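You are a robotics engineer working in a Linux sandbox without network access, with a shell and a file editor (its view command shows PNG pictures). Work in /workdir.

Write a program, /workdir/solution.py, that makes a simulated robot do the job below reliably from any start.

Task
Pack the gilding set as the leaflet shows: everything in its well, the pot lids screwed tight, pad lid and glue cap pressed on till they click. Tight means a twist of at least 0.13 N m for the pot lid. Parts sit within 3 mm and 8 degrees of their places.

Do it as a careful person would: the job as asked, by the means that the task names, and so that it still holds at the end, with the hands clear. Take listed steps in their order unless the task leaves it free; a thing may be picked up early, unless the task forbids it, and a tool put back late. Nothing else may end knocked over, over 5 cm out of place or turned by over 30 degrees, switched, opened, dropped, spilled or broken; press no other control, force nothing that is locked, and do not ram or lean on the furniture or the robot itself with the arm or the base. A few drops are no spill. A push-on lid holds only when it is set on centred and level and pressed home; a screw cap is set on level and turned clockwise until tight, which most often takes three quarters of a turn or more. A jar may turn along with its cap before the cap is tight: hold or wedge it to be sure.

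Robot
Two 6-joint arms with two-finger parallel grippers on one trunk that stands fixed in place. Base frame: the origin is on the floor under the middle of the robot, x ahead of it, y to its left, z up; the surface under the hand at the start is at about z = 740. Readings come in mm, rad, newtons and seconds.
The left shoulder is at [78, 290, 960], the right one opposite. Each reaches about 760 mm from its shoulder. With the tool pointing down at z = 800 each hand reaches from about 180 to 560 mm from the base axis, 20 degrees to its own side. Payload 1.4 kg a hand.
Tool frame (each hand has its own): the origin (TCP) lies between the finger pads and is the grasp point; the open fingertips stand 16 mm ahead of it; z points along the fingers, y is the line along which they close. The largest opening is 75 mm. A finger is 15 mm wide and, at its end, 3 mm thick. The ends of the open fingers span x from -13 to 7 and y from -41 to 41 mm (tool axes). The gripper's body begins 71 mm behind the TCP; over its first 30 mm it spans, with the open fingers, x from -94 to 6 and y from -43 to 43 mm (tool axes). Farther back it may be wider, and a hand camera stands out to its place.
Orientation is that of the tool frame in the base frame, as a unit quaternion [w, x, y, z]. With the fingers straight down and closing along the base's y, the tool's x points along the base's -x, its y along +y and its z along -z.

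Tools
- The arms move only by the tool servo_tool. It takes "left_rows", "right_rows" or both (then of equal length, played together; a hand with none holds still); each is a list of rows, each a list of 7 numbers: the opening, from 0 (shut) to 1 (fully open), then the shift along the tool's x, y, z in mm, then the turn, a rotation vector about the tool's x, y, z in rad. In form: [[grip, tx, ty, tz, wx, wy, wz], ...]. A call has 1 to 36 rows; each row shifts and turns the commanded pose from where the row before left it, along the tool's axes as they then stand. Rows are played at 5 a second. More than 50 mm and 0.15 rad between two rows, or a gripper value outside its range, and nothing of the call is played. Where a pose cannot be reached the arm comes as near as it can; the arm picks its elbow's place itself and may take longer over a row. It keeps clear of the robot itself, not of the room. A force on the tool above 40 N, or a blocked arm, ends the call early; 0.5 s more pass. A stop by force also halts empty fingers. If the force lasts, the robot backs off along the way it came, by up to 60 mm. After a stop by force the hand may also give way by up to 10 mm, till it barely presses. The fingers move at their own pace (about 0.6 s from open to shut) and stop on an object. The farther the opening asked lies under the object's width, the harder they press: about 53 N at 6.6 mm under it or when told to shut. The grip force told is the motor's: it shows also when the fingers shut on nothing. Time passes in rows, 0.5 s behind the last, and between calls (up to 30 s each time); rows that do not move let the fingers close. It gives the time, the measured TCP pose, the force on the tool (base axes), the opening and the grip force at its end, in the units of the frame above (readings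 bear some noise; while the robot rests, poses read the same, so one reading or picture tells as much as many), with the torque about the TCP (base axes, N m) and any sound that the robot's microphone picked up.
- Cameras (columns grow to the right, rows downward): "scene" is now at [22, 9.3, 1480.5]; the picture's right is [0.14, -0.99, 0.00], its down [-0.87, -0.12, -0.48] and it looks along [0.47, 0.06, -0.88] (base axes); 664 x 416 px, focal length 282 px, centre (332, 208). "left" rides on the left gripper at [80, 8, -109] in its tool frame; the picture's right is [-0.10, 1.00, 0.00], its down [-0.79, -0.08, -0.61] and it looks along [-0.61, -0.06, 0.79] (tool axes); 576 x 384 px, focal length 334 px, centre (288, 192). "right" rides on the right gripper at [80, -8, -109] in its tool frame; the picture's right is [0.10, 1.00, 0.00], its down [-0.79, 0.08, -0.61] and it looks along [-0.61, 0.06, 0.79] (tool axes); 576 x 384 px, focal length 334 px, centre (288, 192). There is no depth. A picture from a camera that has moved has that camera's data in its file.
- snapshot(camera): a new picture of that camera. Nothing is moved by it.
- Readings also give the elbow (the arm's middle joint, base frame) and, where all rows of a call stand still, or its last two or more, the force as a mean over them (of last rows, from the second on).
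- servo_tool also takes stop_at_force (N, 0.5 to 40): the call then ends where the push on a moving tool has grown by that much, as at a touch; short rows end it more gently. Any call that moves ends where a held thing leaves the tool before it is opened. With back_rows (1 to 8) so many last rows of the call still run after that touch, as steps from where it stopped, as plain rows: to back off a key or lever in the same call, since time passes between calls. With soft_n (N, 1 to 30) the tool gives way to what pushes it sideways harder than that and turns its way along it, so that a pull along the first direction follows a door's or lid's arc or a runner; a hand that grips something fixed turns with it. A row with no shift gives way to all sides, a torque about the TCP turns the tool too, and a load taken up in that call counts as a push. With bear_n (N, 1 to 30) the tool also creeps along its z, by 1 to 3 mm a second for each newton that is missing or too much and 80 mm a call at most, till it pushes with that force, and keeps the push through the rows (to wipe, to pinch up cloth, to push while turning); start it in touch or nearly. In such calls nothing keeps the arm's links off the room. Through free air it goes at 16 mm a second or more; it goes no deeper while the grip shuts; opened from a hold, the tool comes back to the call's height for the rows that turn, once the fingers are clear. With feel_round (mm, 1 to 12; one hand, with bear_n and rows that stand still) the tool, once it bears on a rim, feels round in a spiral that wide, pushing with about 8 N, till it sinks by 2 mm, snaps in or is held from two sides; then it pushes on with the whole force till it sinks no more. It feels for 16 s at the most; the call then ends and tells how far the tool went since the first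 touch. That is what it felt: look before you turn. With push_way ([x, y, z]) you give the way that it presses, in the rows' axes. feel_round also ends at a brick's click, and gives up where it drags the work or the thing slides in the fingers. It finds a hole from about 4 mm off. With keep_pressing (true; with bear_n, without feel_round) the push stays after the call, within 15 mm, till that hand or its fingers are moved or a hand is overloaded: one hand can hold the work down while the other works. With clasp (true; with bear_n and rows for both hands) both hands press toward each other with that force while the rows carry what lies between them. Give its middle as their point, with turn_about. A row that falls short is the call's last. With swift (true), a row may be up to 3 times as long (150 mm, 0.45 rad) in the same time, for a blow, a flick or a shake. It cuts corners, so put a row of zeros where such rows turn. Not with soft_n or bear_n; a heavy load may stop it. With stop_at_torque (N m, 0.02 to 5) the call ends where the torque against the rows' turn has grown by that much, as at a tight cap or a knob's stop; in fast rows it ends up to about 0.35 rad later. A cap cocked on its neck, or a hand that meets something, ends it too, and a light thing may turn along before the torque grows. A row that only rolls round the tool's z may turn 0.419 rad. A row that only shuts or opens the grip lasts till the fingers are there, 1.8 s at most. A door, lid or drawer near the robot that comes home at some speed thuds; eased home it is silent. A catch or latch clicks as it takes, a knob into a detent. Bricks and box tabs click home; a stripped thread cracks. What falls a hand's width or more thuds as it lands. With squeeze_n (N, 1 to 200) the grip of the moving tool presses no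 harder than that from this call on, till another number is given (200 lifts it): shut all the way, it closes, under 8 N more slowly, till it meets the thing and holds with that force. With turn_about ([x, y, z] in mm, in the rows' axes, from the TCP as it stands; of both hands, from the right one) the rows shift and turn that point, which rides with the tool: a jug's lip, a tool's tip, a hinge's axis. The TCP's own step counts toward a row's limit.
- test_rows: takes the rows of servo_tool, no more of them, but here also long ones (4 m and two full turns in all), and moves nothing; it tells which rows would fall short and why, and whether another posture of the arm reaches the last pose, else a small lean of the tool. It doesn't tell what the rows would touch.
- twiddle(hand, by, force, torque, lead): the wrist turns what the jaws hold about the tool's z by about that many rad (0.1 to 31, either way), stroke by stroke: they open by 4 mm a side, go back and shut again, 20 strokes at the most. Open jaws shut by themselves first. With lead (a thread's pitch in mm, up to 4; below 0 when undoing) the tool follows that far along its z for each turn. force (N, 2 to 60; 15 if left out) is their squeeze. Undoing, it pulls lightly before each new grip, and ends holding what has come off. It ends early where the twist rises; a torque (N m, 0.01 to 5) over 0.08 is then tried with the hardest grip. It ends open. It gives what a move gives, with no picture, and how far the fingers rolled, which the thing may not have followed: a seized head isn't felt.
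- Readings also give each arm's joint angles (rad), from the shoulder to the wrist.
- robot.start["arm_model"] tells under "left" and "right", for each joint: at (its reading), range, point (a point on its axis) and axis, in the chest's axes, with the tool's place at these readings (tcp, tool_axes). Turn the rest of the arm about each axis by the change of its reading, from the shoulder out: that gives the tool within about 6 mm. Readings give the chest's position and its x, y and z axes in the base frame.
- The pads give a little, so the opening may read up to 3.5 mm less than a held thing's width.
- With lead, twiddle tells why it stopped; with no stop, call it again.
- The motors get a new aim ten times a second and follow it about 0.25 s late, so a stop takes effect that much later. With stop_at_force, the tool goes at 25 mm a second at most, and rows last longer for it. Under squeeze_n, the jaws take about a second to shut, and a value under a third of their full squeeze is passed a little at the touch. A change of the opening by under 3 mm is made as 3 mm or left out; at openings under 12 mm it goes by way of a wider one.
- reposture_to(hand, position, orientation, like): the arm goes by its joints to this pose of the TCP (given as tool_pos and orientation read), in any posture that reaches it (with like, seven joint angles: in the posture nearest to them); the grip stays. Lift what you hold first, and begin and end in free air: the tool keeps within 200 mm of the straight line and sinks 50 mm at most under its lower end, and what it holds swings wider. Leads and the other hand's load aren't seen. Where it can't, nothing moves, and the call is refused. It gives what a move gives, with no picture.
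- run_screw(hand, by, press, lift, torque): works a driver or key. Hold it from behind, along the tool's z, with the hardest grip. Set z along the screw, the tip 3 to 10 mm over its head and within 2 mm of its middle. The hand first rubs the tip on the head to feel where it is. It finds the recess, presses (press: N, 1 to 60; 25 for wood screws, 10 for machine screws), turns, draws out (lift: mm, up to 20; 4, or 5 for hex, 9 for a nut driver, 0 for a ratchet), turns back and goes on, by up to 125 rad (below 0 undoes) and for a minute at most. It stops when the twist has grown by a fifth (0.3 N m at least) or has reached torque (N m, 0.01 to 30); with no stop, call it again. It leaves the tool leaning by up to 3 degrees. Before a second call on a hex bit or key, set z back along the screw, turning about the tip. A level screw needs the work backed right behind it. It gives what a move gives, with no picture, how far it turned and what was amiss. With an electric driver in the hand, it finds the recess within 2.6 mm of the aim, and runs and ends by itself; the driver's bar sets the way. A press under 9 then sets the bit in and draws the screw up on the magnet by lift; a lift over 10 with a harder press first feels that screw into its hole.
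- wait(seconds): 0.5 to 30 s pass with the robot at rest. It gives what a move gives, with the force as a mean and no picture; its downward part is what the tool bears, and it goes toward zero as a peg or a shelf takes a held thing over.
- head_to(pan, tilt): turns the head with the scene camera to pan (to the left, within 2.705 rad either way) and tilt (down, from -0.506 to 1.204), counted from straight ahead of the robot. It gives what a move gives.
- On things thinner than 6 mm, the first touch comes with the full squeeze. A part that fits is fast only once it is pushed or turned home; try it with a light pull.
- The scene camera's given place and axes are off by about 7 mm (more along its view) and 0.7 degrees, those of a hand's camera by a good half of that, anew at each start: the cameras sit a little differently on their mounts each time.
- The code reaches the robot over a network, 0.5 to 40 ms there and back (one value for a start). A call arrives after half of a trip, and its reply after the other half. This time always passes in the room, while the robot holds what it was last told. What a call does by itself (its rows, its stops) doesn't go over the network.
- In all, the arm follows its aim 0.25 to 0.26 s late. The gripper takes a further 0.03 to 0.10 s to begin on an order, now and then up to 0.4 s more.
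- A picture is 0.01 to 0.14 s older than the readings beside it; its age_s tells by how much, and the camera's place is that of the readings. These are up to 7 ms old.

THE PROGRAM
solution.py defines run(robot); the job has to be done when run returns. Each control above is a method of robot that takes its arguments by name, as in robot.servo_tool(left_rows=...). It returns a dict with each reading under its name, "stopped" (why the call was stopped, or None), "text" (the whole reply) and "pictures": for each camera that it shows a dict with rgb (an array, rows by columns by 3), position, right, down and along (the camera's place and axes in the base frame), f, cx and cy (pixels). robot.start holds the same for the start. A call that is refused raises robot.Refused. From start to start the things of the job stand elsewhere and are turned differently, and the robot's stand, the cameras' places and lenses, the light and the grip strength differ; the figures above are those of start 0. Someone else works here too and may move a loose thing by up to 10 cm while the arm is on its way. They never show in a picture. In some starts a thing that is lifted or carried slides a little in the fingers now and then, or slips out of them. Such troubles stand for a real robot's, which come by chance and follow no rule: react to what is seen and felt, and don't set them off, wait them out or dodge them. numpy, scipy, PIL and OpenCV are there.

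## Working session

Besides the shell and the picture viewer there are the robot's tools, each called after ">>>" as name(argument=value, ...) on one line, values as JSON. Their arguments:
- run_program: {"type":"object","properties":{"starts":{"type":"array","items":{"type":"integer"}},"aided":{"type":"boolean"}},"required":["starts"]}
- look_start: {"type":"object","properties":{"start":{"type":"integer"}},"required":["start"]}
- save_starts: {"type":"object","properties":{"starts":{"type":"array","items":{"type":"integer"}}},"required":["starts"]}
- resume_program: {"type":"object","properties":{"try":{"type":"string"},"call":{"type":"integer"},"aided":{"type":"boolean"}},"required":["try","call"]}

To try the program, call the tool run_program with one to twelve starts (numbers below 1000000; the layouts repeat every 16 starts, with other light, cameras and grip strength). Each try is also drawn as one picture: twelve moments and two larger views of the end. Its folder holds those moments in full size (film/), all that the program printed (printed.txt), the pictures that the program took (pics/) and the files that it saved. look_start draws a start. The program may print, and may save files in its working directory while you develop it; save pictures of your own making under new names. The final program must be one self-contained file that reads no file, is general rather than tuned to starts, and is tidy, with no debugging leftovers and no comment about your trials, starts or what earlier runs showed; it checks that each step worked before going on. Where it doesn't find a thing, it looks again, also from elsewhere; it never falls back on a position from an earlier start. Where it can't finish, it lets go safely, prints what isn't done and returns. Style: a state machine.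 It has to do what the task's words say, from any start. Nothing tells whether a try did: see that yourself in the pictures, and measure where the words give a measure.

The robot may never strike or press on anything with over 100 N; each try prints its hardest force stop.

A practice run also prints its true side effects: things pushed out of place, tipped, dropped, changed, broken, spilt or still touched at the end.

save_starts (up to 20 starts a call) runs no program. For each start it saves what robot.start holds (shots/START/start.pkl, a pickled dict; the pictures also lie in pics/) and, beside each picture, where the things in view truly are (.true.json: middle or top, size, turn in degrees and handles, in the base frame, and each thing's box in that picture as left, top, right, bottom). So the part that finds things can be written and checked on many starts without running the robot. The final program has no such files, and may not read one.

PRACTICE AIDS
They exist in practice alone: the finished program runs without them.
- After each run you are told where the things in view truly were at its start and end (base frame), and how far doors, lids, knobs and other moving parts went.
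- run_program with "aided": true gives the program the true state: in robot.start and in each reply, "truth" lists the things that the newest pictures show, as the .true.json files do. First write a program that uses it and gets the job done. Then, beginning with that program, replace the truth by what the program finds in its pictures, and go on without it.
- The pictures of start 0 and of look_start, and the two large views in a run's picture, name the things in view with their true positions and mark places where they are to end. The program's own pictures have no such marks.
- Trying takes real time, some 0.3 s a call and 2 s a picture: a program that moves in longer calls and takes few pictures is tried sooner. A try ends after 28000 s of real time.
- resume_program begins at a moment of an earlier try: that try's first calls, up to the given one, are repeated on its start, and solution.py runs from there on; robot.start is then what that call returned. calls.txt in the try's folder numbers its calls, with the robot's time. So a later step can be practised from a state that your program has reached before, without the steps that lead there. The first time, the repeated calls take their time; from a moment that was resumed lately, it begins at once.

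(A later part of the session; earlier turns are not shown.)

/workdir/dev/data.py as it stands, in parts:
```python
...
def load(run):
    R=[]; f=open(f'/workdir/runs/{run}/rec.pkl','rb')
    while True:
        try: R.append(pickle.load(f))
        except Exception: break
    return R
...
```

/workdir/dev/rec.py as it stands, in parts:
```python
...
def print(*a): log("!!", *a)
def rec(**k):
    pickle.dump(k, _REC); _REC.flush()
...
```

```bash
cd /workdir/dev && cat data.py | head -60; cat > tr.py <<'EOF'
# tr.py RUN n0 n1 word.. : truth of things whose name has one of the words, whenever it changes
import sys,pickle
f=open(f'/workdir/runs/{sys.argv[1]}/rec.pkl','rb'); n0,n1=int(sys.argv[2]),int(sys.argv[3]); last={}
while 1:
    try: r=pickle.load(f)
    except EOFError: break
    if r['kind']=='pic' and n0<=r['n']<=n1:
        for t in r['truth'] or []:
            if any(w in t['name'] for w in sys.argv[4:]):
                key=t['name'] if t['name'] not in('pot lid','set sponge') else (t['name'],round(t['centre'][0]/30),round(t['centre'][1]/30))
                s=(t['centre'],t['yaw'],t['tilt'])
                if last.get(key)!=s: print(r['n'],t['name'],*s,{k:v for k,v in t.items() if k not in('name','centre','yaw','tilt','size','box','z_range','bottom_top')} if 0 else ''); last[key]=s
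EOF
python tr.py 024_start16 200 480 "gold fl" "blue fl" "magenta" "pot lid" | grep -v "\[3[0-9][0-9]\.0" | head -90
```

```text
import pickle,cv2,numpy as np,json,glob
import prog
from prog import *
np.set_printoptions(precision=2,suppress=True,linewidth=200)
def load(run):
    R=[]; f=open(f'/workdir/runs/{run}/rec.pkl','rb')
    while True:
        try: R.append(pickle.load(f))
        except Exception: break
    return R
class Run:
    def __init__(s,run):
        s.run=run; s.R=load(run); s.pics={r['n']:r for r in s.R if r['kind']=='pic'}; s.views={r['n']:r for r in s.R if r['kind']=='view'}
        import os
        s.placed={r['n']:r['pose'] for r in s.R if r['kind']=='placed'}; s.fits=[r for r in s.R if r['kind']=='fit']
        fs=sorted((f for f in glob.glob(f'/workdir/runs/{run}/pics/*.png') if not os.path.basename(f).startswith('000_')),key=lambda f:int(os.path.basename(f).split('_')[0])); s.files=dict(zip(sorted(s.pics),fs[len(fs)-len(s.pics):]))
        if os.path.isdir(f'/workdir/runs/{run}/p'): s.files={n:f'/workdir/runs/{run}/p/{n}.png' for n in s.pics}
        rm=[r for r in s.R if r['kind']=='room']
        if rm: s.rm=rm[0]; s.room=Room(s.rm['tray'],s.rm['leaflet'])
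    def picture(s,n):
        r=s.pics[n]; return dict(r['meta'],rgb=cv2.imread(s.files[n])[...,::-1].copy())
    def view(s,n):
        p=s.picture(n)
        if s.pics[n]['cam']=='scene': v=View(p,s.rm['scene_error']@camera_pose(p),s.rm['scene_balance'])
        else:
            r=s.views[n]; v=View(p,s.placed.get(n,r['pose']),r['balance'],gripper_cover(p,SIDES[r['hand']],r['mount'],r['opening']))
        v.n=n; return v
    def survey(s): return [n for r in s.R if r['kind']=='survey' for n in r['n']]
    def truth(s):
        T={}
        for tr in [s.rm.get('start_truth') or []]+[r['truth'] or [] for r in s.pics.values()]:
            for t in tr: T[t['name'],tuple(t['centre'])]=t
        c=[t for t in T.values() if 'insert' in t['name']]
        if c: c=np.array(c[0]['centre'][:2])
        else: c=np.round((s.room.tray[:2,3]-[32,0])/50)*50+[32,0]
        W=s.room.tray@inv(upright(*c,768,-np.pi/2))
        return [dict(t,world=place_of(W,t['centre']),wyaw=np.radians(t['yaw'])+heading(W)) for t in T.values() if 'gilding' not in t['name']]

import io,types
def checkpoint(run,n,name):
    class U(pickle.Unpickler):
        def persistent_load(s,i):
            if i=='robot': return types.SimpleNamespace(Refused=KeyError)
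            return getattr(prog,i[1]) if i[0]=='class' else KINDS[i[1]] if KINDS[i[1]].width==i[2] else sponge_kind(i[2])
    return U(open(f'/workdir/runs/{run}/ck/{n}_{name}.pkl','rb')).load()
200 magenta flake pot [522.0, 152.0, 771.0] -180.0 0 
200 gold flake pot [522.0, 85.0, 771.0] -179.0 0 
200 blue flake pot [523.0, 16.0, 771.0] -89.0 0 
200 pot lid [507.0, 480.0, 745.0] -99.0 0 
226 pot lid [522.0, 148.0, 812.0] -144.0 0 
228 pot lid [523.0, 151.0, 804.0] -144.0 0 
230 pot lid [522.0, 153.0, 793.0] -143.0 1 
238 magenta flake pot [522.0, 153.0, 771.0] -180.0 0 
238 pot lid [522.0, 153.0, 785.0] -144.0 0 
247 magenta flake pot [522.0, 153.0, 771.0] 177.0 0 
247 pot lid [522.0, 153.0, 784.0] 57.0 0 
257 pot lid [522.0, 153.0, 783.0] -101.0 0 
267 magenta flake pot [522.0, 152.0, 771.0] 177.0 0 
267 gold flake pot [522.0, 84.0, 771.0] -179.0 0 
267 blue flake pot [522.0, 16.0, 771.0] -89.0 0 
267 pot lid [522.0, 152.0, 782.0] 123.0 0 
286 pot lid [522.0, 81.0, 811.0] -126.0 1 
288 pot lid [522.0, 81.0, 805.0] -127.0 1 
290 pot lid [522.0, 84.0, 795.0] -127.0 1 
298 gold flake pot [521.0, 85.0, 771.0] 180.0 0 
298 pot lid [521.0, 85.0, 785.0] -126.0 0 
308 gold flake pot [522.0, 84.0, 771.0] 177.0 0 
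308 pot lid [522.0, 84.0, 784.0] 74.0 0 
316 pot lid [522.0, 84.0, 783.0] -84.0 0 
330 blue flake pot [522.0, 16.0, 771.0] -90.0 0 
330 pot lid [522.0, 84.0, 782.0] 141.0 0 
348 pot lid [524.0, 16.0, 812.0] 107.0 0 
350 pot lid [522.0, 16.0, 802.0] 106.0 0 
352 pot lid [522.0, 17.0, 797.0] 106.0 0 
362 blue flake pot [522.0, 17.0, 771.0] -90.0 0 
362 pot lid [522.0, 17.0, 785.0] 106.0 0 
373 blue flake pot [522.0, 16.0, 771.0] -93.0 0 
373 pot lid [522.0, 16.0, 784.0] -34.0 0 
385 pot lid [522.0, 16.0, 783.0] -173.0 0 
400 blue flake pot [522.0, 16.0, 771.0] -92.0 0 
400 pot lid [522.0, 16.0, 783.0] 51.0 0 
400 pot lid [522.0, 152.0, 782.0] 124.0 0 
410 magenta flake pot [521.0, 152.0, 771.0] -180.0 0 
410 gold flake pot [521.0, 85.0, 771.0] 180.0 0 
410 blue flake pot [521.0, 17.0, 771.0] -90.0 0 
410 pot lid [521.0, 17.0, 782.0] 16.0 0 
410 pot lid [521.0, 152.0, 782.0] 126.0 0 
410 pot lid [521.0, 85.0, 782.0] 143.0 0 
426 blue flake pot [520.0, 16.0, 787.0] -90.0 1 
426 pot lid [520.0, 16.0, 798.0] 16.0 1 
428 blue flake pot [525.0, 11.0, 794.0] -117.0 0 
428 pot lid [525.0, 11.0, 806.0] -11.0 0 
430 blue flake pot [523.0, 17.0, 795.0] -117.0 1 
430 pot lid [523.0, 17.0, 806.0] -11.0 1 
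432 blue flake pot [522.0, 17.0, 783.0] -117.0 0 
432 pot lid [522.0, 17.0, 794.0] -11.0 0 
440 blue flake pot [522.0, 16.0, 783.0] -118.0 0 
440 pot lid [522.0, 16.0, 794.0] -12.0 0 
445 blue flake pot [521.0, 16.0, 783.0] -117.0 0 
453 blue flake pot [519.0, 14.0, 784.0] -117.0 1 
453 pot lid [519.0, 14.0, 796.0] -11.0 1 
456 blue flake pot [520.0, 15.0, 787.0] -117.0 0 
456 pot lid [520.0, 15.0, 798.0] -11.0 0 
458 blue flake pot [523.0, 17.0, 787.0] -117.0 1 
458 pot lid [522.0, 17.0, 799.0] -11.0 1 
470 blue flake pot [522.0, 15.0, 783.0] -117.0 0 
470 pot lid [522.0, 15.0, 794.0] -12.0 0 
474 blue flake pot [517.0, 13.0, 788.0] -90.0 2 
474 pot lid [517.0, 13.0, 799.0] 15.0 2 
476 blue flake pot [524.0, 18.0, 787.0] -90.0 1 
476 pot lid [524.0, 18.0, 798.0] 16.0 1 
```

```bash
cd /workdir && grep -h "STOP" runs/024_start1[67]/log.txt | grep -v "out of reach" | cut -c1-260 | sed 's/\[[0-9 .]*\]//' | sed 's/row [0-9]*/row N/g' | sort | uniq -c | sort -rn | head -20; for r in 16 17; do awk '/^SCREW/{p=1;print} /^(CHECK|RECOVER)/{p=0} p && /turn \[[0-9]*\] (1[0-9]) /{print} p && /w 3[0-9]/ && /turn \[[0-9]*\] 1 /{print} p&&/STOP/{print}' runs/024_start$r/log.txt | cut -c1-140 | head -70; done
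```

```text
      4    servo_tool {'stop_at_torque': 0.32} STOP: stopped in row N (right hand): the held thing left the tool; the commanded pose is now the measured one | stopped in row N (right hand): the held thing left the tool; the commanded pose is now the mea
      2    servo_tool {'stop_at_torque': 0.32} STOP: stopped in row N (left hand): the held thing left the tool; the commanded pose is now the measured one | stopped in row N (left hand): the held thing left the tool; the commanded pose is now the measure
      2    servo_tool {'stop_at_torque': 0.32} STOP: stopped in row N (left hand): the held thing left the tool; the commanded pose is now the measured one | stopped in row N (left hand): the held thing left the tool; the commanded pose is now the measur
      1    servo_tool {'stop_at_torque': 0.32} STOP: stopped in row N (left hand): the held thing left the tool; the commanded pose is now the measured one | stopped in row N (left hand): the held thing left the tool; the commanded pose is now the measu
      1    servo_tool {'squeeze_n': np.float64(34.0)} STOP: None | heard: snap
      1    servo_tool {'squeeze_n': np.float64(28.9)} STOP: None | heard: snap
SCREW [236] t410 real392 lid onto the magenta pot
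     turn [243] 17 err [-0.6  0.2 -3.1 -0.1  0.3  0.5] F [ 2.2 -1.2  2.7] T [-0.05 -0.04  0.08] w 36.5
     turn [244] 1 err [-0.   0.1  0.1  0.  -0.   0. ] F [-7.   1.7  1.7] T [ 0.   -0.02  0.02] w 36.5
     turn [253] 17 err [-0.9 -0.3 -2.2 -0.4  0.3  0.4] F [ 0.2 -0.6  1.6] T [ 0.04 -0.04  0.04] w 36.2
     turn [254] 1 err [-0.1 -0.4  0.4  0.  -0.  -0. ] F [-0.3 -0.6  0.3] T [0.02 0.01 0.02] w 36.2
     turn [262] 17 err [-1.1  1.6 -1.7 -0.1  0.3  2.8] F [ 0.3 -0.1  0.9] T [-0.04 -0.02  0.43] w 36.7
     turn [263] 1 err [ 0.2 -0.3 -0.4  0.1  0.  -0.7] F [-3.   1.4  1.1] T [-0.02 -0.09  0.41] w 36.7
     turn [264] 1 err [ 0.4 -0.1  0.8 -0.1 -0.2  0.7] F [ 2.1 -2.   0.9] T [ 0.04 -0.01  0.22] w 36.7
SCREW [296] t518 real550 lid onto the gold pot
     turn [304] 17 err [-0.7 -0.6 -2.6 -0.6  0.5  0.5] F [ 0.  -1.1  2.1] T [ 0.   -0.08  0.07] w 36.7
     turn [305] 1 err [-0.6 -1.6  0.8  0.   0.3 -0. ] F [ 0.4 -1.   0. ] T [ 0.   -0.07 -0.02] w 36.7
     turn [312] 17 err [-1.3  1.7 -3.6 -0.1  0.3  0.7] F [-13.3   4.7  -0.7] T [ 0.01 -0.09  0.08] w 36.7
     turn [313] 1 err [ 0.3 -0.3  1.1 -0.3 -0.4  0. ] F [ 7.1 -3.2  0.2] T [0.03 0.02 0.01] w 36.7
     turn [325] 17 err [-1.5  0.3 -0.7 -0.3  0.3  3. ] F [ 6.7 -3.2  0.5] T [ 0.04 -0.04  0.56] w 36.5
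     turn [326] 1 err [-0.2  0.3 -0.5  0.2  0.1 -0.2] F [ 3.4 -1.9  1.8] T [-0.01  0.02  0.51] w 36.5
     turn [327] 1 err [ 0.2  0.4  0.5  0.1 -0.2  0.9] F [ 3.7 -1.  -0.1] T [0.01 0.03 0.21] w 36.5
SCREW [360] t629 real705 lid onto the blue pot
     turn [369] 15 err [-1.2  2.3 -1.2  0.1 -0.3  0.4] F [-3.9  0.4  0.6] T [ 0.02 -0.02  0.06] w 36.7
     turn [370] 1 err [ 0.1 -0.1  0.4 -0.3 -0.4  0.1] F [ 3.6 -1.3  0. ] T [0.04 0.01 0.02] w 36.7
     turn [381] 15 err [-0.3  3.5 -4.6  0.6 -0.4  0.5] F [-3.6  1.   0.6] T [-0.02 -0.08  0.07] w 36.5
     turn [382] 1 err [ 0.4 -0.2  0.8 -0.1 -0.4  0. ] F [12.2 -5.   0.5] T [ 0.03  0.04 -0.05] w 36.5
     turn [396] 15 err [-1.   1.2  2.3  0.2 -0.6  0.6] F [-3.5  0.8  2.2] T [-0.06  0.02  0.09] w 36.5
     turn [397] 1 err [-0.   0.6  0.5 -0.1 -0.2  0.1] F [ 4.4 -1.9  0.7] T [0.   0.07 0.05] w 36.5
  [405 711.5] servo_tool {'stop_at_torque': 0.32} STOP: stopped in row 19 (left hand): the held thing left the tool; the commanded pose is n
SCREW [747] t1307 real1730 lid onto the blue pot
  [759 1328.6] servo_tool {'stop_at_torque': 0.32} STOP: stopped in row 19 (left hand): the held thing left the tool; the commanded pose is 
SCREW [932] t1635 real2215 lid onto the blue pot
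  [941 1647.5] servo_tool {'stop_at_torque': 0.32} STOP: stopped in row 21 (left hand): the held thing left the tool; the commanded pose is 
SCREW [1202] t2112 real2933 lid onto the green pot
     turn [1213] 17 err [ 0.6 -1.4 -2.9 -0.3 -0.1 -0. ] F [-3.  -3.4 -0.1] T [0.05 0.02 0.07] w 36.5
     turn [1214] 1 err [ 0.4 -0.2  0.9 -0.  -0.2 -0.1] F [10.   6.3  0.6] T [0.01 0.14 0.04] w 36.5
     turn [1221] 17 err [ 0.1 -1.6 -4.7  0.3  0.3  0.2] F [-11.6  -6.7   1.4] T [ 0.06 -0.09  0.06] w 36.2
     turn [1222] 1 err [ 0.3  0.2  0.5  0.1 -0.2  0.1] F [2.3 2.  2.3] T [-0.08  0.04 -0.03] w 36.2
     turn [1228] 17 err [-1.3 -0.2 -3.   0.   1.   2.2] F [-4.3 -2.1  0.6] T [ 0.02 -0.02  0.33] w 36.7
     turn [1229] 1 err [ 0.3 -0.5 -0.2  0.1  0.  -0.8] F [-3.1 -1.7  2.6] T [-0.02 -0.02  0.3 ] w 36.7
     turn [1230] 1 err [ 0.1  0.  -0.1  0.1  0.1 -0.7] F [-2.4 -1.1  2.5] T [ 0.01 -0.05  0.32] w 36.7
     turn [1231] 1 err [ 0.1 -0.3  0.1  0.3  0.  -1. ] F [-4.6 -2.2  1.9] T [-0.05 -0.07  0.27] w 36.5
     turn [1232] 1 err [ 0.3  0.1 -0.2  0.6  0.1 -1.3] F [-3.9 -1.6  2.4] T [-0.02  0.01  0.27] w 36.5
     turn [1233] 1 err [-0.5  0.4  0.2  0.   0.1  0.6] F [-5.9 -4.3  1.4] T [-0.01 -0.06  0.12] w 36.5
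  [1243 2201.9] servo_tool {'stop_at_torque': 0.32} STOP: stopped in row 14 (right hand): the held thing left the tool; the commanded pose i
SCREW [1695] t2947 real4466 lid onto the green pot
  [1703 2961.7] servo_tool {'stop_at_torque': 0.32} STOP: stopped in row 22 (right hand): the held thing left the tool; the commanded pose i
SCREW [1822] t3169 real4852 lid onto the green pot
  [1831 3186.9] servo_tool {'stop_at_torque': 0.32} STOP: stopped in row 30 (right hand): the held thing left the tool; the commanded pose i
SCREW [282] t498 real492 lid onto the magenta pot
     turn [290] 17 err [-0.6  0.  -4.8  0.1  0.3  1. ] F [ 0.1 -0.3  1. ] T [-0.05 -0.12  0.12] w 37.0
     turn [291] 1 err [ 0.3 -0.   0.3  0.1  0.1  0.4] F [-1.   1.5  0.4] T [-0.03 -0.05 -0.01] w 37.0
     turn [299] 17 err [-1.1 -1.1 -1.5 -0.8  0.3  0.3] F [-11.3   4.6  -0.1] T [-0.11 -0.02  0.11] w 37.0
     turn [300] 1 err [ 0.4 -0.6  0.5 -0.3 -0.2 -0.1] F [-1.2 -0.2  1. ] T [ 0.02 -0.04  0.04] w 37.0
     turn [309] 17 err [-1.6  0.5 -2.5 -0.   0.4  2.5] F [-0.7 -0.1  0.7] T [ 0.   -0.14  0.41] w 36.3
     turn [310] 1 err [ 0.3  0.1 -0.2  0.1  0.1 -0.1] F [-2.8  1.5  0.3] T [ 0.02 -0.09  0.47] w 36.3
     turn [311] 1 err [ 0.8  0.2  0.3 -0.  -0.2  0.2] F [ 1.4 -0.6 -0.4] T [0.04 0.05 0.09] w 36.3
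SCREW [343] t614 real655 lid onto the gold pot
     turn [352] 15 err [-0.3  0.4 -3.9  0.7 -0.1  0.2] F [-1.7 -1.3  2.7] T [ 0.04 -0.12  0.09] w 36.3
     turn [353] 1 err [0.1 0.1 0.7 0.1 0.1 0. ] F [-5.2  2.  -0.3] T [-0.05 -0.08  0.  ] w 36.3
     turn [361] 15 err [ 0.4  1.5 -3.9  1.1 -0.5  0.3] F [ 6.5 -3.3  0.3] T [ 0.05 -0.04  0.08] w 37.0
     turn [362] 1 err [-0.  -0.7  0.6 -0.1 -0.3  0. ] F [10.6 -4.1  1.5] T [0.03 0.01 0.03] w 37.0
     turn [372] 15 err [ 0.2  1.9 -1.6  0.6  0.1 -0. ] F [-12.2   4.7   2.5] T [-0.03 -0.08  0.04] w 36.6
     turn [373] 1 err [ 0.3  0.2  0.9  0.1 -0.1  0. ] F [ 2.8 -1.1  0.4] T [0.01 0.   0.06] w 36.6
  [380 695.7] servo_tool {'stop_at_torque': 0.32} STOP: stopped in row 25 (left hand): the held thing left the tool; the commanded pose is n
SCREW [1011] t1774 real2547 lid onto the gold pot
  [1022 1789.9] servo_tool {'stop_at_torque': 0.32} STOP: stopped in row 20 (left hand): the held thing left the tool; the commanded pose is
SCREW [1220] t2126 real3170 lid onto the blue pot
     turn [1228] 15 err [ 2.1 -2.9 -3.9 -0.3 -0.   1.6] F [-0.6 -3.1 -0.8] T [ 0.07 -0.06  0.29] w 36.3
     turn [1229] 1 err [ 1.7 -2.8 -0.   0.3 -0.4 -1.1] F [0.9 0.4 2.4] T [-0.03  0.01  0.27] w 36.3
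     turn [1230] 1 err [-0.6 -0.8 -0.4  0.3 -0.2 -0.6] F [1.7 2.7 2.2] T [-0.11  0.03  0.29] w 36.3
     turn [1231] 1 err [-0.1 -0.2 -0.2  0.3 -0.3 -0.4] F [2.9 2.3 1.8] T [-0.11  0.07  0.3 ] w 36.3
     turn [1232] 1 err [-0.  -0.3  0.   0.2 -0.4 -0.3] F [2.  2.7 2.6] T [-0.16  0.07  0.28] w 36.3
     turn [1233] 1 err [-0.1  0.6 -0.2  0.1 -0.2  0.2] F [1.5 1.2 1.5] T [0.01 0.01 0.01] w 36.3
     turn [1240] 15 err [ 1.2 -2.7 -1.   0.1  0.1  0.1] F [-2.6 -1.6  1.3] T [ 0.   -0.04  0.05] w 36.6
     turn [1241] 1 err [ 0.3  0.   0.1 -0.1  0.1  0.1] F [-10.3  -8.5   1.2] T [ 0.06 -0.05  0.05] w 36.6
     turn [1248] 15 err [-0.1 -1.6 -2.1 -0.   0.2  0.4] F [-1.6 -2.   2. ] T [ 0.02 -0.04  0.08] w 36.6
     turn [1249] 1 err [ 0.2 -0.3 -0.  -0.1 -0.1 -0. ] F [-2.6 -1.7  0.9] T [-0.04 -0.07  0.02] w 36.6
  [1257 2208.5] servo_tool {'stop_at_torque': 0.32} STOP: stopped in row 19 (right hand): the held thing left the tool; the commanded pose i
```

```bash
cd /workdir/dev && python tr.py 024_start16 400 3400 "gold fl" | head -20;  python tr.py 024_start17 250 400 "gold fl" "magenta" "pot lid" | grep -v "\[[23][0-9][0-9]\.0" | head -50
```

```text
400 gold flake pot [522.0, 84.0, 771.0] 177.0 0 
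410 gold flake pot [521.0, 85.0, 771.0] 180.0 0 
714 gold flake pot [522.0, 85.0, 771.0] -180.0 0 
749 gold flake pot [523.0, 84.0, 771.0] -180.0 0 
764 gold flake pot [522.0, 85.0, 771.0] 180.0 0 
780 gold flake pot [522.0, 85.0, 771.0] -180.0 0 
837 gold flake pot [522.0, 85.0, 771.0] 180.0 0 
899 gold flake pot [522.0, 85.0, 771.0] -180.0 0 
906 gold flake pot [522.0, 85.0, 771.0] 180.0 0 
946 gold flake pot [523.0, 85.0, 771.0] 180.0 0 
1190 gold flake pot [519.0, 70.0, 785.0] 159.0 73 
1217 gold flake pot [520.0, 71.0, 785.0] 159.0 73 
1248 gold flake pot [520.0, 71.0, 785.0] 159.0 72 
1277 gold flake pot [520.0, 71.0, 785.0] 160.0 72 
1290 gold flake pot [520.0, 71.0, 785.0] 160.0 71 
1304 gold flake pot [520.0, 71.0, 785.0] 161.0 71 
1320 gold flake pot [520.0, 72.0, 785.0] 161.0 71 
1347 gold flake pot [520.0, 72.0, 785.0] 161.0 70 
1360 gold flake pot [520.0, 72.0, 785.0] 162.0 70 
1375 gold flake pot [520.0, 72.0, 785.0] 163.0 69 
251 magenta flake pot [523.0, 103.0, 771.0] -90.0 0 
251 gold flake pot [523.0, 35.0, 771.0] 0.0 0 
251 pot lid [552.0, 358.0, 756.0] 117.0 0 
268 pot lid [519.0, 101.0, 810.0] 71.0 1 
270 pot lid [525.0, 102.0, 802.0] 72.0 0 
272 pot lid [524.0, 103.0, 796.0] 73.0 0 
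284 magenta flake pot [522.0, 103.0, 771.0] -90.0 0 
284 pot lid [522.0, 103.0, 785.0] 72.0 0 
294 magenta flake pot [522.0, 102.0, 771.0] -92.0 0 
294 pot lid [522.0, 102.0, 784.0] -86.0 0 
303 gold flake pot [522.0, 35.0, 771.0] 0.0 0 
303 pot lid [522.0, 102.0, 783.0] 116.0 0 
314 magenta flake pot [522.0, 102.0, 771.0] -93.0 0 
314 pot lid [522.0, 102.0, 782.0] -21.0 0 
333 pot lid [517.0, 34.0, 812.0] 144.0 1 
335 pot lid [523.0, 33.0, 803.0] 144.0 1 
337 pot lid [522.0, 33.0, 795.0] 144.0 1 
346 magenta flake pot [521.0, 102.0, 771.0] -92.0 0 
346 gold flake pot [521.0, 34.0, 771.0] 0.0 0 
346 pot lid [521.0, 102.0, 782.0] -20.0 0 
346 pot lid [521.0, 34.0, 785.0] 144.0 0 
356 gold flake pot [522.0, 34.0, 771.0] -3.0 0 
356 pot lid [522.0, 34.0, 784.0] 4.0 0 
365 gold flake pot [521.0, 34.0, 771.0] -3.0 0 
365 pot lid [521.0, 34.0, 783.0] -134.0 0 
376 pot lid [521.0, 34.0, 783.0] 87.0 0 
385 magenta flake pot [522.0, 103.0, 771.0] -92.0 0 
385 gold flake pot [521.0, 35.0, 771.0] 0.0 0 
385 pot lid [522.0, 103.0, 782.0] -20.0 0 
385 pot lid [521.0, 35.0, 782.0] 54.0 0 
```

```bash
cd /workdir && awk '/^RECOVER \[1321\]/,/^RECOVER \[1363\]/' runs/024_start17/log.txt | cut -c1-420; echo; awk '/^CHOOSE \[1781\]/,/^CHOOSE \[1790\]/' runs/024_start16/log.txt | cut -c1-420; grep -c "out of reach" runs/024_start16/log.txt; grep "out of reach" runs/024_start16/log.txt | cut -c1-400; sed -n '1325,1332p' runs/024_start17/calls.txt | cut -c1-250
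```

```text
RECOVER [1321] t2325 real3525 lid onto the blue pot
   watch lid v1325 drift [-1.   0.4 -0.5 -0.1 -0.2  0.1] s0.80 n73 moved [-0.   0.2  0.1  0.  -0.1 -0. ] est-true [ 0.   0.4 -0. ] tilt 1/1 yaw -49/89
   watch lid v1327 drift [-0.4  0.4 -0.1 -0.1 -0.3  0.1] s0.82 n75 moved [-0.1 -0.   0.2 -0.   0.   0. ] est-true [-0.4  0.6  0.2] tilt 1/1 yaw -49/89
!! RECOVER: the hand does not get to its place
RECOVER [1331] t2335 real3543 lid onto the blue pot
  [1333 2337.9] servo_tool {'squeeze_n': 200} STOP: None | right hand out of reach, approached as far as the arm can: row 1 (row 1: the arm can't take that pose from this posture; short by 0.0 mm and 0.07 rad)
!! RECOVER: a pose was out of reach
RECOVER [1333] t2338 real3549 lid onto the blue pot
CHOOSE [1336] t2343 real3560 lid onto the blue pot
INSPECT [1336] t2343 real3560 lid onto the blue pot
   again lid v1338 drift [ 0.4 -0.9  0.1  0.2 -0.1 -0. ] r0.90 moved 7 est-true [ 0.1  0.2 -0.1] tilt 0/0 yaw -54/89
   plan right final True pitch 30 z 20 to [522.9 -26.9 776.5] margins 7.5 7.3
PICK [1338] t2346 real3564 lid onto the blue pot
   keep lid v1340 drift [-1.8  1.1 -0.5 -0.  -0.1  0.2] True r0.85 est-true [ 0.3  0.4 -0.1] tilt 1/0 yaw -56/89
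   keep lid v1343 drift [-1.2  1.4 -0.5  0.1 -0.1  0.1] True r0.86 est-true [ 0.5  0.4 -0. ] tilt 0/0 yaw -59/89
!! PICK: the fingers read 0.0 mm on the lid
RECOVER [1348] t2360 real3578 lid onto the blue pot
CHOOSE [1351] t2364 real3586 lid onto the blue pot
INSPECT [1351] t2364 real3586 lid onto the blue pot
   again lid v1353 drift [ 0.5 -0.5 -0.   0.1 -0.1 -0. ] r0.81 moved 23 est-true [  4.9  12.3 -12.1] tilt 16/23 yaw -9/89
   plan None
!! lid onto the blue pot: no way to grip it
CHOOSE [1353] t2368 real3589 lid onto the blue pot
INSPECT [1353] t2368 real3589 lid onto the blue pot
   again lid v1355 drift [ 0.7 -0.7 -0.   0.1 -0.2 -0. ] r0.66 moved 15 est-true [ 0.9  2.3 -1.9] tilt 25/23 yaw -91/89
   again lid v1357 drift [-1.   2.   0.5  0.3 -0.2  0.4] r0.62 moved 3 est-true [ 0.6 -0.7 -0.7] tilt 22/23 yaw -96/89
!! INSPECT: the hand did not arrive
RECOVER [1358] t2383 real3600 lid onto the blue pot
  [1361 2387.0] servo_tool {} STOP: None | right hand out of reach, approached as far as the arm can: row 3 (row 3: joint 4 at its end (1 is at the shoulder); short by 7.0 mm and 0.0 rad)
!! RECOVER: a pose was out of reach
RECOVER [1361] t2387 real3603 lid onto the blue pot
  [1362 2387.7] servo_tool {} STOP: None | right hand out of reach, approached as far as the arm can: row 1 (row 1: joint 4 at its end (1 is at the shoulder); short by 7.0 mm and 0.0 rad)
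!! RECOVER: a pose was out of reach
RECOVER [1362] t2388 real3603 lid onto the blue pot
  [1363 2388.5] servo_tool {} STOP: None | right hand out of reach, approached as far as the arm can: row 1 (row 1: joint 4 at its end (1 is at the shoulder); short by 7.0 mm and 0.0 rad)
!! RECOVER: a pose was out of reach
RECOVER [1363] t2388 real3604 lid onto the blue pot

CHOOSE [1781] t3088 real4763 lid onto the green pot
INSPECT [1781] t3088 real4763 lid onto the green pot
   again lid v1783 drift [ 0.6 -1.  -0.1  0.2 -0.2 -0. ] r0.59 moved 16 est-true [ 1.9  5.2 -8. ] tilt 17/22 yaw -3/-39
   again lid v1785 drift [-0.4  1.4  0.9  0.2 -0.2  0.3] None est-true [ 1.9  5.2 -8. ] tilt 17/22 yaw -3/-39
!! INSPECT: the hand did not arrive
RECOVER [1787] t3110 real4778 lid onto the green pot
CHOOSE [1790] t3115 real4781 lid onto the green pot
2
  [1027 1801.6] servo_tool {'squeeze_n': 200} STOP: None | left hand out of reach, approached as far as the arm can: row 1 (row 1: the arm can't take that pose from this posture; short by 0.0 mm and 0.052 rad)
!! RECOVER: a pose was out of reach
1325 2329.4 s snapshot
1326 2330.8 s servo_tool
1327 2330.8 s snapshot
1328 2331.8 s servo_tool
1329 2332.7 s servo_tool
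1330 2333.7 s servo_tool
1331 2334.6 s servo_tool
1332 2336.1 s servo_tool
```

```bash
cd /workdir && awk '/^CHOOSE \[1904\]/,/^SEARCH \[2339\]/' runs/024_start16/log.txt | grep -v "push \[" | cut -c1-200 | grep -v "^   keep\|^CHOOSE\|^PICK\|^INSERT\|^SET_DOWN" | sed 's/drift \[[^]]*\]//' 
```

```text
INSPECT [1904] t3315 real5125 pad into its well
   again pad v1906  r0.91 moved 13 est-true [-1.9 -0.6 -0.7] tilt 15/15 yaw -156/-156
   plan right final False pitch -30 z 22 to [330.1  54.7 751. ] margins 3.3 5.0
   gripped 34.0 off plan [ 0.5  0.   0.4 -0.  -0.5 -0. ]
   watch pad v1914  s0.99 n125 moved [-0.8 -0.  -0.4  0.  -0.1 -0.1] est-true [-2. -1.  0.] tilt 14/15 yaw -156/-156
   watch pad v1917  s1.00 n126 moved [ 0.1 -0.  -0.  -0.1 -0.   0. ] est-true [-0.3  0.1 -1.3] tilt 1/1 yaw -120/-120
   watch pad v1919  s0.98 n123 moved [-0.1 -0.   0.1 -0.   0.2 -0. ] est-true [-0.9  0.4 -0.8] tilt 1/1 yaw -120/-120
INSPECT [1927] t3346 real5156 pad into its well
   again pad v1929  r1.00 moved 1 est-true [-1.5 -0.3  0.8] tilt 1/0 yaw -120/-120
   plan left final True pitch 0 z 22 to [449.8  99.2 763. ] margins 7.8 7.3
   gripped 34.3 off plan [ 1.5  0.  -1.3 -0.   0.1  0. ]
   watch pad v1942  s0.97 n132 moved [-0.5 -0.1 -0.3  0.1 -0.7  0.1] est-true [-0.9 -0.5  0.3] tilt 1/0 yaw -120/-120
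   watch pad v1944  s0.86 n116 moved [-0.3 -0.   0.3  0.   0.   0.1] est-true [-0.6 -0.1  0.7] tilt 1/1 yaw -91/-91
   watch pad v1946  s0.73 n98 moved [-0.2 -0.   0.2  0.1 -0.1 -0.1] est-true [-0.1 -0.2  0. ] tilt 9/8 yaw -89/-89
   watch pad v1948  s0.71 n96 moved [-0.  -0.   0.   0.1 -0.  -0.1] est-true [-0.2 -0.7  0. ] tilt 9/9 yaw -90/-90
CHECK [1955] t3388 real5211 pad into its well
   sits pad v1956  True [r0.73 e7.2 [0.6 0.5 0.1] 0] [r0.85 e9.3 [0.3 1.8 2.8] 11] [r0.71 e8.1 [0.3 0.8 3.5] 5] [r0.40 e3.3 [ 0.5 -3.   4.4] 6] est-true [-1.2 -0.8
INSPECT [1956] t3388 real5212 sponge into its well
   again sponge v1959  r1.10 moved 1 est-true [ 0.5 -1.5  0.7] tilt 0/0 yaw 142/-128
   plan right final False pitch 20 z 32 to [330.1  54.7 751. ] margins 6.7 12.3
   gripped 10.0 off plan [-0.3 -0.  -1.7 -0.   0.4 -0. ]
   watch sponge v1968  s1.00 n51 moved [ 0.3 -0.  -2.   0.   1.4 -0. ] est-true [-1.   0.3  2.2] tilt 1/1 yaw 142/-128
   watch sponge v1971  s1.00 n51 moved [ 0.2 -0.  -0.3  0.   0.2 -0. ] est-true [-0.5 -2.7  1. ] tilt 1/1 yaw -90/0
   watch sponge v1973  s1.00 n51 moved [ 0.2 -0.  -0.3 -0.   0.2  0. ] est-true [-0.9 -3.1  1.3] tilt 0/1 yaw -90/0
INSPECT [1981] t3423 real5250 sponge into its well
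   again sponge v1983  r1.10 moved 4 est-true [-1.5 -0.7  1.6] tilt 0/0 yaw -90/0
   plan left final True pitch 0 z 31 to [449.5 177.6 756. ] margins 11.6 8.4
   gripped 10.5 off plan [ 0.9 -0.   1.   0.  -0.1 -0. ]
   watch sponge v1996  s1.00 n55 moved [-1.1 -0.  -0.8 -0.1  0.1 -0.1] est-true [-1.1 -0.1  0.2] tilt 1/1 yaw -90/0
   watch sponge v1998  s0.90 n50 moved [-0.  -0.1  0.   0.1 -0.   0.1] est-true [-1.8  0.3  1.6] tilt 1/1 yaw -1/89
   watch sponge v2000  s0.53 n29 moved [-0.1  0.2  0.2  0.   0.   0.1] est-true [-1.3  0.2  2.4] tilt 9/9 yaw 1/90
   watch sponge v2002  s0.33 n18 moved [-0.  -0.3 -0.   0.   0.  -0.1] est-true [-0.9 -0.4  1.2] tilt 9/9 yaw 1/90
CHECK [2009] t3466 real5304 sponge into its well
   sits sponge v2010  True [r0.99 e7.4 [-0.1 -0.8  0. ] 0] [r0.98 e7.4 [-0.2 -0.8  0. ] 2] [r0.97 e7.3 [-0.8 -0.7  1. ] 1] [r0.72 e6.3 [-5.5  0.7 13.7] 1] est-true
INSPECT [2010] t3466 real5304 sponge into its well
   again sponge v2013  r1.10 moved 1 est-true [ 0.1 -0.9  0.7] tilt 0/0 yaw 156/66
   plan right final False pitch 0 z 31 to [330.1  54.7 751. ] margins 6.4 5.8
   gripped 10.0 off plan [-0.4 -0.  -0.8  0.   0.1  0. ]
   watch sponge v2021  s0.93 n54 moved [ 0.  -0.  -1.2  0.   0.7 -0. ] est-true [-1.6 -1.2  0.9] tilt 1/1 yaw 156/66
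   watch sponge v2024  s1.00 n58 moved [ 0.1  0.  -0.2  0.   0.1 -0. ] est-true [-0.5 -1.4  0.8] tilt 1/1 yaw -90/179
   watch sponge v2026  s0.98 n57 moved [ 0.1 -0.  -0.1  0.   0.1 -0. ] est-true [-1.3 -0.7  1. ] tilt 0/2 yaw -89/-180
INSPECT [2032] t3498 real5343 sponge into its well
   again sponge v2034  r1.10 moved 2 est-true [-1.2  0.1  1.4] tilt 0/0 yaw -90/180
   plan left final True pitch 0 z 31 to [449.6 143.4 756. ] margins 11.6 7.3
   gripped 10.5 off plan [-0.1  0.  -1.2 -0.  -0.1  0. ]
   watch sponge v2048  s1.00 n53 moved [ 0.5  0.1 -0.7 -0.2  0.4 -0.3] est-true [-0.9  0.3  0.9] tilt 1/1 yaw -90/-180
   watch sponge v2050  s0.95 n50 moved [ 0.2  0.1 -0.2 -0.2 -0.  -0.2] est-true [-1.8 -0.1  2.1] tilt 1/2 yaw -1/-91
   watch sponge v2052  s0.52 n28 moved [-0.3  0.2  0.2  0.   0.   0.2] est-true [-1.4 -0.1  2.9] tilt 8/8 yaw 1/-90
   watch sponge v2054  s0.21 n11 moved [-0.1  0.2  0.1 -0.   0.   0.1] est-true [-1.   0.   2.6] tilt 9/9 yaw 1/-90
CHECK [2061] t3544 real5401 sponge into its well
   sits sponge v2062  True [r1.00 e7.6 [ 0.1 -0.8  0.1] 0] [r0.99 e7.5 [-0.5 -0.6  0.7] 1] [r0.99 e7.6 [-1.  -0.6  1.6] 1] [r0.72 e6.3 [-4.9  0.6 13. ] 2] est-true
INSPECT [2062] t3544 real5402 pad lid onto the pad
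   again pad lid v2065  r1.09 moved 0 est-true [ 0.  -0.3  0.1] tilt 1/0 yaw -0/-90
   plan right final True pitch 30 z 20 to [449.8  99.2 772.6] margins 8.0 4.3
   gripped 34.3 off plan [-0.8 -0.  -1.5  0.  -0.2  0. ]
   watch pad lid v2076  s1.01 n109 moved [ 0.6  0.  -0.6  0.1 -0.  -0.2] est-true [-1.  -4.5  0.4] tilt 1/0 yaw 0/-90
COVER [2076] t3570 real5423 pad lid onto the pad
   watch pad lid v2078  s1.02 n110 moved [-0.   0.   0.1  0.   0.  -0.1] est-true [-0.6 -0.6  0.6] tilt 1/1 yaw -0/-90
   watch pad lid v2080  s1.02 n110 moved [-0.1  0.   0.1  0.  -0.   0. ] est-true [-0.8 -0.7 -0. ] tilt 1/0 yaw -0/-90
   watch pad lid v2082  s1.02 n110 moved [ 0.1  0.  -0.2  0.  -0.   0. ] est-true [-0.4 -1.2  0. ] tilt 0/0 yaw -0/-90
PRESS [2087] t3585 real5448 pad lid onto the pad
  [2093 3594.2] servo_tool {'squeeze_n': np.float64(34.0)} STOP: None | heard: snap
CHECK [2097] t3602 real5489 pad lid onto the pad
   sits pad lid v2098  True [r0.92 e11.1 [-0.3 -0.5  0.7] 1] [r0.95 e11.5 [-0.2 -1.5  1.6] 0] [r0.56 e5.3 [0.1 1.8 3.4] 3] [r0.57 e5.4 [-0.3 -0.8 11.8] 1] est-true
INSPECT [2098] t3602 real5490 star into its well
   again star v2100  r1.04 moved 2 est-true [-1.  -1.   0.2] tilt 1/0 yaw 56/57
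   plan right final False pitch 0 z 41 to [330.1  54.7 751. ] margins 12.5 6.3
   gripped 23.5 off plan [ 0.6  0.  -0.4 -0.   0.1 -0. ]
   watch star v2109  s0.80 n96 moved [ 0.8  0.3 -1.7 -0.3 -1.5  0.3] est-true [ 0.1 -1.5  1.7] tilt 1/0 yaw 57/57
   watch star v2112  s0.94 n113 moved [ 0.3 -0.   0.  -0.1  0.6 -0. ] est-true [-0.9 -0.5 -0.5] tilt 1/2 yaw -45/-45
   watch star v2114  s0.91 n110 moved [-0.7  0.2  0.7 -0.1 -0.3  0.2] est-true [ 0.3 -0.1 -1.5] tilt 0/1 yaw -45/-45
INSPECT [2118] t3631 real5522 star into its well
   again star v2120  r0.94 moved 1 est-true [ 0.3 -1.4 -1. ] tilt 1/0 yaw -45/-45
   plan left final True pitch 10 z 42 to [449.9  53.  756. ] margins 5.7 6.9
   gripped 23.5 off plan [-0.6 -0.  -0.2  0.  -0.3  0. ]
   watch star v2133  s0.77 n89 moved [-0.4  0.  -1.  -0.1 -0.7  0.1] est-true [-1.  -0.9 -0.4] tilt 1/1 yaw -45/-45
   watch star v2135  s0.93 n112 moved [ 0.5  0.1  2.6 -0.2 -3.5 -0. ] est-true [-1.5 -0.7  2. ] tilt 5/2 yaw -91/-90
   watch star v2137  s0.91 n110 moved [ 0.3 -0.  -0.4  0.1  0.2  0. ] est-true [-1.1  0.3  1.6] tilt 9/11 yaw -89/-89
   watch star v2139  s0.95 n116 moved [ 0.6  0.  -0.4  0.1  0.6  0. ] est-true [-1.5 -0.1  2.3] tilt 9/11 yaw -90/-89
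CHECK [2149] t3683 real5601 star into its well
   sits star v2150  True [r1.20 e13.3 [-0.3 -0.7  0.3] 0] [r1.20 e13.4 [-1.9 -0.6  2.5] 0] [r1.21 e13.6 [-1.9 -0.7  2.5] 0] [r0.61 e4.9 [-2.5 -0.7  2.4] 17] est-tr
INSPECT [2150] t3683 real5602 heart into its well
   again heart v2153  r1.10 moved 1 est-true [ 0.5 -1.5  0.2] tilt 0/0 yaw -3/-1
   plan right final True pitch 20 z 42 to [450.   12.8 756. ] margins 8.0 7.2
   gripped 23.5 off plan [-1.2 -0.  -2.   0.  -0.1  0. ]
   watch heart v2162  s0.95 n100 moved [ 0.7  0.  -1.2  0.1  0.1 -0.1] est-true [ 0.  -1.8  1.5] tilt 2/1 yaw -1/-1
   watch heart v2164  s0.92 n108 moved [ 2.  -0.   6.4  0.1 -4.5  0.1] est-true [-1.5 -1.1  1.1] tilt 4/4 yaw -90/-90
   watch heart v2166  s0.94 n110 moved [-0.1  0.   0.1 -0.1 -0.   0.1] est-true [-1.5 -0.6  0.9] tilt 10/9 yaw -89/-89
   watch heart v2168  s0.92 n108 moved [-0.  -0.   0.1  0.   0.1 -0. ] est-true [-1.4 -0.8  1.2] tilt 9/9 yaw -90/-90
   watch heart v2179  s0.91 n106 moved [ 0.2 -0.1 -0.4  0.2  0.5 -0.2] est-true [-1.4 -0.9  0.8] tilt 1/1 yaw -90/-90
   watch heart v2180  s0.93 n108 moved [-0.  -0.   0.   0.1 -0.  -0. ] est-true [-1.9 -0.5  1.4] tilt 1/1 yaw -90/-90
   watch heart v2182  s0.94 n109 moved [ 0.   0.1 -0.  -0.1 -0.   0.1] est-true [-1.3 -1.   1.6] tilt 8/8 yaw -91/-91
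   watch heart v2184  s0.96 n111 moved [-0.   0.   0.  -0.1 -0.   0.1] est-true [-1.3 -0.8  0.8] tilt 9/9 yaw -91/-90
CHECK [2192] t3750 real5713 heart into its well
   sits heart v2193  True [r0.67 e7.0 [0.3 0.3 0.1] 0] [r0.77 e8.1 [-1.  -0.1  1.3] 2] [r0.75 e7.8 [-0.9  0.   1.2] 2] [r0.24 e1.8 [-0.3  0.2  7. ] 24] est-true [-
INSPECT [2193] t3750 real5714 brush into its well
   again brush v2195  r1.03 moved 1 est-true [-1.9 -0.5  0.2] tilt 1/0 yaw 0/-108
   plan right final True pitch 0 z 40 to [450.2 -67.6 756. ] margins 10.0 4.3
   gripped 27.0 off plan [ 0.7 -0.  -1.6  0.   0.4  0.1]
   watch brush v2206  s0.85 n89 moved [-0.6 -0.3  0.5  0.4  0.6 -0. ] est-true [-1.1 -1.7 -1.9] tilt 1/1 yaw 7/-108
   watch brush v2208  s0.42 n44 moved [ 0.1  0.1 -0.1  0.1  0.  -0. ] est-true [-0.6 -1.3 -1. ] tilt 1/2 yaw -59/-174
   watch brush v2210  s0.38 n39 moved [-0.   0.1  0.   0.1 -0.  -0. ] est-true [-0.5 -0.6 -1. ] tilt 9/10 yaw -61/-175
   watch brush v2212  s0.34 n36 moved [ 0.  -0.  -0.   0.1 -0.  -0. ] est-true [-0.5 -0.9 -0.8] tilt 9/10 yaw -60/-175
CHECK [2224] t3790 real5770 brush into its well
   sits brush v2225  True [r0.47 e4.2 [-1.   0.3 -0.2] 1] [r0.47 e4.2 [-0.8 -0.3 -1.4] 1] [r0.53 e4.8 [-0.  -3.  -0.8] 10] [r0.13 e0.7 [-0.4  1.6 10.1] 6] est-true
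INSPECT [2225] t3790 real5770 dropper into its well
   again dropper v2227  r1.05 moved 1 est-true [-1.7 -1.4  0.3] tilt 0/0 yaw -0/-133
   plan right final True pitch 10 z 39 to [450.1 -27.4 756. ] margins 9.3 6.2
   gripped 23.0 off plan [-0.3  0.  -0.4  0.   0.1  0.2]
   watch dropper v2237  s1.00 n107 moved [ 0.5  0.1  0.3  0.3 -0.2 -0.1] est-true [-0.7 -2.1  0. ] tilt 1/0 yaw 2/-133
   watch dropper v2239  s1.00 n107 moved [-0.  -0.   0.1  0.1  0.  -0.1] est-true [-0.1 -1.1 -0.2] tilt 1/1 yaw -90/136
   watch dropper v2241  s0.96 n102 moved [ 0.1 -0.1 -0.2 -0.   0.1  0. ] est-true [-0.5 -0.6  1.2] tilt 9/8 yaw -90/136
   watch dropper v2243  s0.98 n105 moved [-0.   0.   0.1  0.  -0.  -0. ] est-true [-0.  -0.6  0.6] tilt 9/9 yaw -90/135
CHECK [2253] t3830 real5828 dropper into its well
   sits dropper v2254  True [r0.93 e10.1 [ 0.9 -0.8  0.2] 0] [r0.94 e10.3 [ 0.7 -0.7  0.6] 1] [r0.93 e10.2 [ 0.6 -0.7  0.7] 1] [r0.36 e3.0 [-0.1 -0.6  8.2] 3] est-
INSPECT [2254] t3830 real5829 cap onto the dropper
   again cap v2256  r1.04 moved 1 
   plan right final False pitch 100 z 8 to [ 366.  -256.2  759. ] margins 13.0 10.1
   gripped 14.9 off plan [-0.2  0.   0.4 -0.3  0.1  0. ]
   watch cap v2271  s1.00 n28 moved [ 1.  -0.  -1.8 -0.  -0.3  0. ] 
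   watch cap v2274  s1.00 n28 moved [ 0.1  0.  -0.2 -0.  -0.   0. ] 
   watch cap v2276  s1.00 n28 moved [ 0.1 -0.  -0.2 -0.  -0.   0. ] 
INSPECT [2281] t3873 real5871 cap onto the dropper
   again cap v2283  r1.00 moved 3 
   plan left final True pitch -38 z 21 to [450.1 -27.4 798. ] margins 6.3 3.9
   gripped 15.1 off plan [-1.6  0.  -0.2  0.1 -0.1 -0.1]
   watch cap v2302  s1.03 n31 moved [-0.9 -0.1  1.4  0.   1.4  0. ] est-true [-0.5  2.9  0.5] tilt 88/89 yaw 177/-5
COVER [2302] t3921 real5908 cap onto the dropper
   watch cap v2304  s1.00 n31 moved [-0.1  0.1 -0.3  0.  -0.2  0. ] est-true [-1.7 -1.   4.5] tilt 1/2 yaw -16/89
   watch cap v2306  s1.00 n31 moved [ 0.1  0.  -0.2  0.  -0.2  0. ] est-true [-1.2 -0.7  4.3] tilt 0/1 yaw -15/90
   watch cap v2308  s1.03 n31 moved [ 0.1 -0.  -0.2  0.  -0.1  0. ] est-true [-0.9 -0.1  4.8] tilt 0/1 yaw -15/90
PRESS [2311] t3937 real5939 cap onto the dropper
  [2316 3944.2] servo_tool {'squeeze_n': np.float64(28.9)} STOP: None | heard: snap
CHECK [2320] t3950 real5978 cap onto the dropper
   sits cap v2321  True [r0.86 e6.0 [-0.1 -0.7  0.1] 0] [r1.02 e7.8 [-0.3 -1.6  4. ] 3] [r0.95 e7.1 [-0.2 -0.2 10.8] 3] [r0.95 e7.1 [-0.2 -0.2 12.2] 2] est-true [-
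REVIEW [2321] t3950 real5978 cap onto the dropper
   sits blue pot v2324  None [r0.30 e2.0 [ 0.7 -1.2  0. ] 0] [r0.22 e1.2 [ 0.5 -1.2  0.2] 5] [r0.28 e1.9 [ 0.3 -2.4  7.8] 3] [r0.48 e4.8 [ 0.4 -2.2 12.8] 2] est-tr
   sits blue pot v2327  None [r0.28 e1.7 [ 0.  -0.2  0. ] 0] [r0.32 e2.1 [1.2 2.5 0.6] 5] [r0.31 e2.1 [-0.3 -0.3  6.7] 9] [r0.36 e3.1 [ 0.1  0.5 11.2] 1] est-true 
   sits blue pot v2329  None [r0.15 e0.7 [-0.8 -0.5 -0. ] 0] [r0.20 e1.1 [-0.1  1.3  0.8] 14] [r0.27 e1.8 [-1.7  0.2  8.1] 14] [r0.25 e1.7 [-0.8  0.4 11.5] 21] est
   sits blue pot v2331  None [r0.18 e1.0 [-0.3 -0.5  0. ] 0] [r0.19 e1.1 [-0.1  0.6 -0.1] 7] [r0.34 e2.5 [-0.4 -1.   6.8] 10] [r0.29 e2.3 [-0.   0.2 11.4] 5] est-t
!! blue pot into its well: it has left its place
INSPECT [2331] t3986 real5999 blue pot into its well
   again blue pot v2334  None est-true [ 2.2 -0.2 -5. ] tilt 0/20 yaw 90/-180
   again blue pot v2337  None est-true [ 2.2 -0.2 -5. ] tilt 0/20 yaw 90/-180
   again blue pot v2339  None est-true [ 2.2 -0.2 -5. ] tilt 0/20 yaw 90/-180
SEARCH [2339] t4018 real6018 blue pot into its well
```

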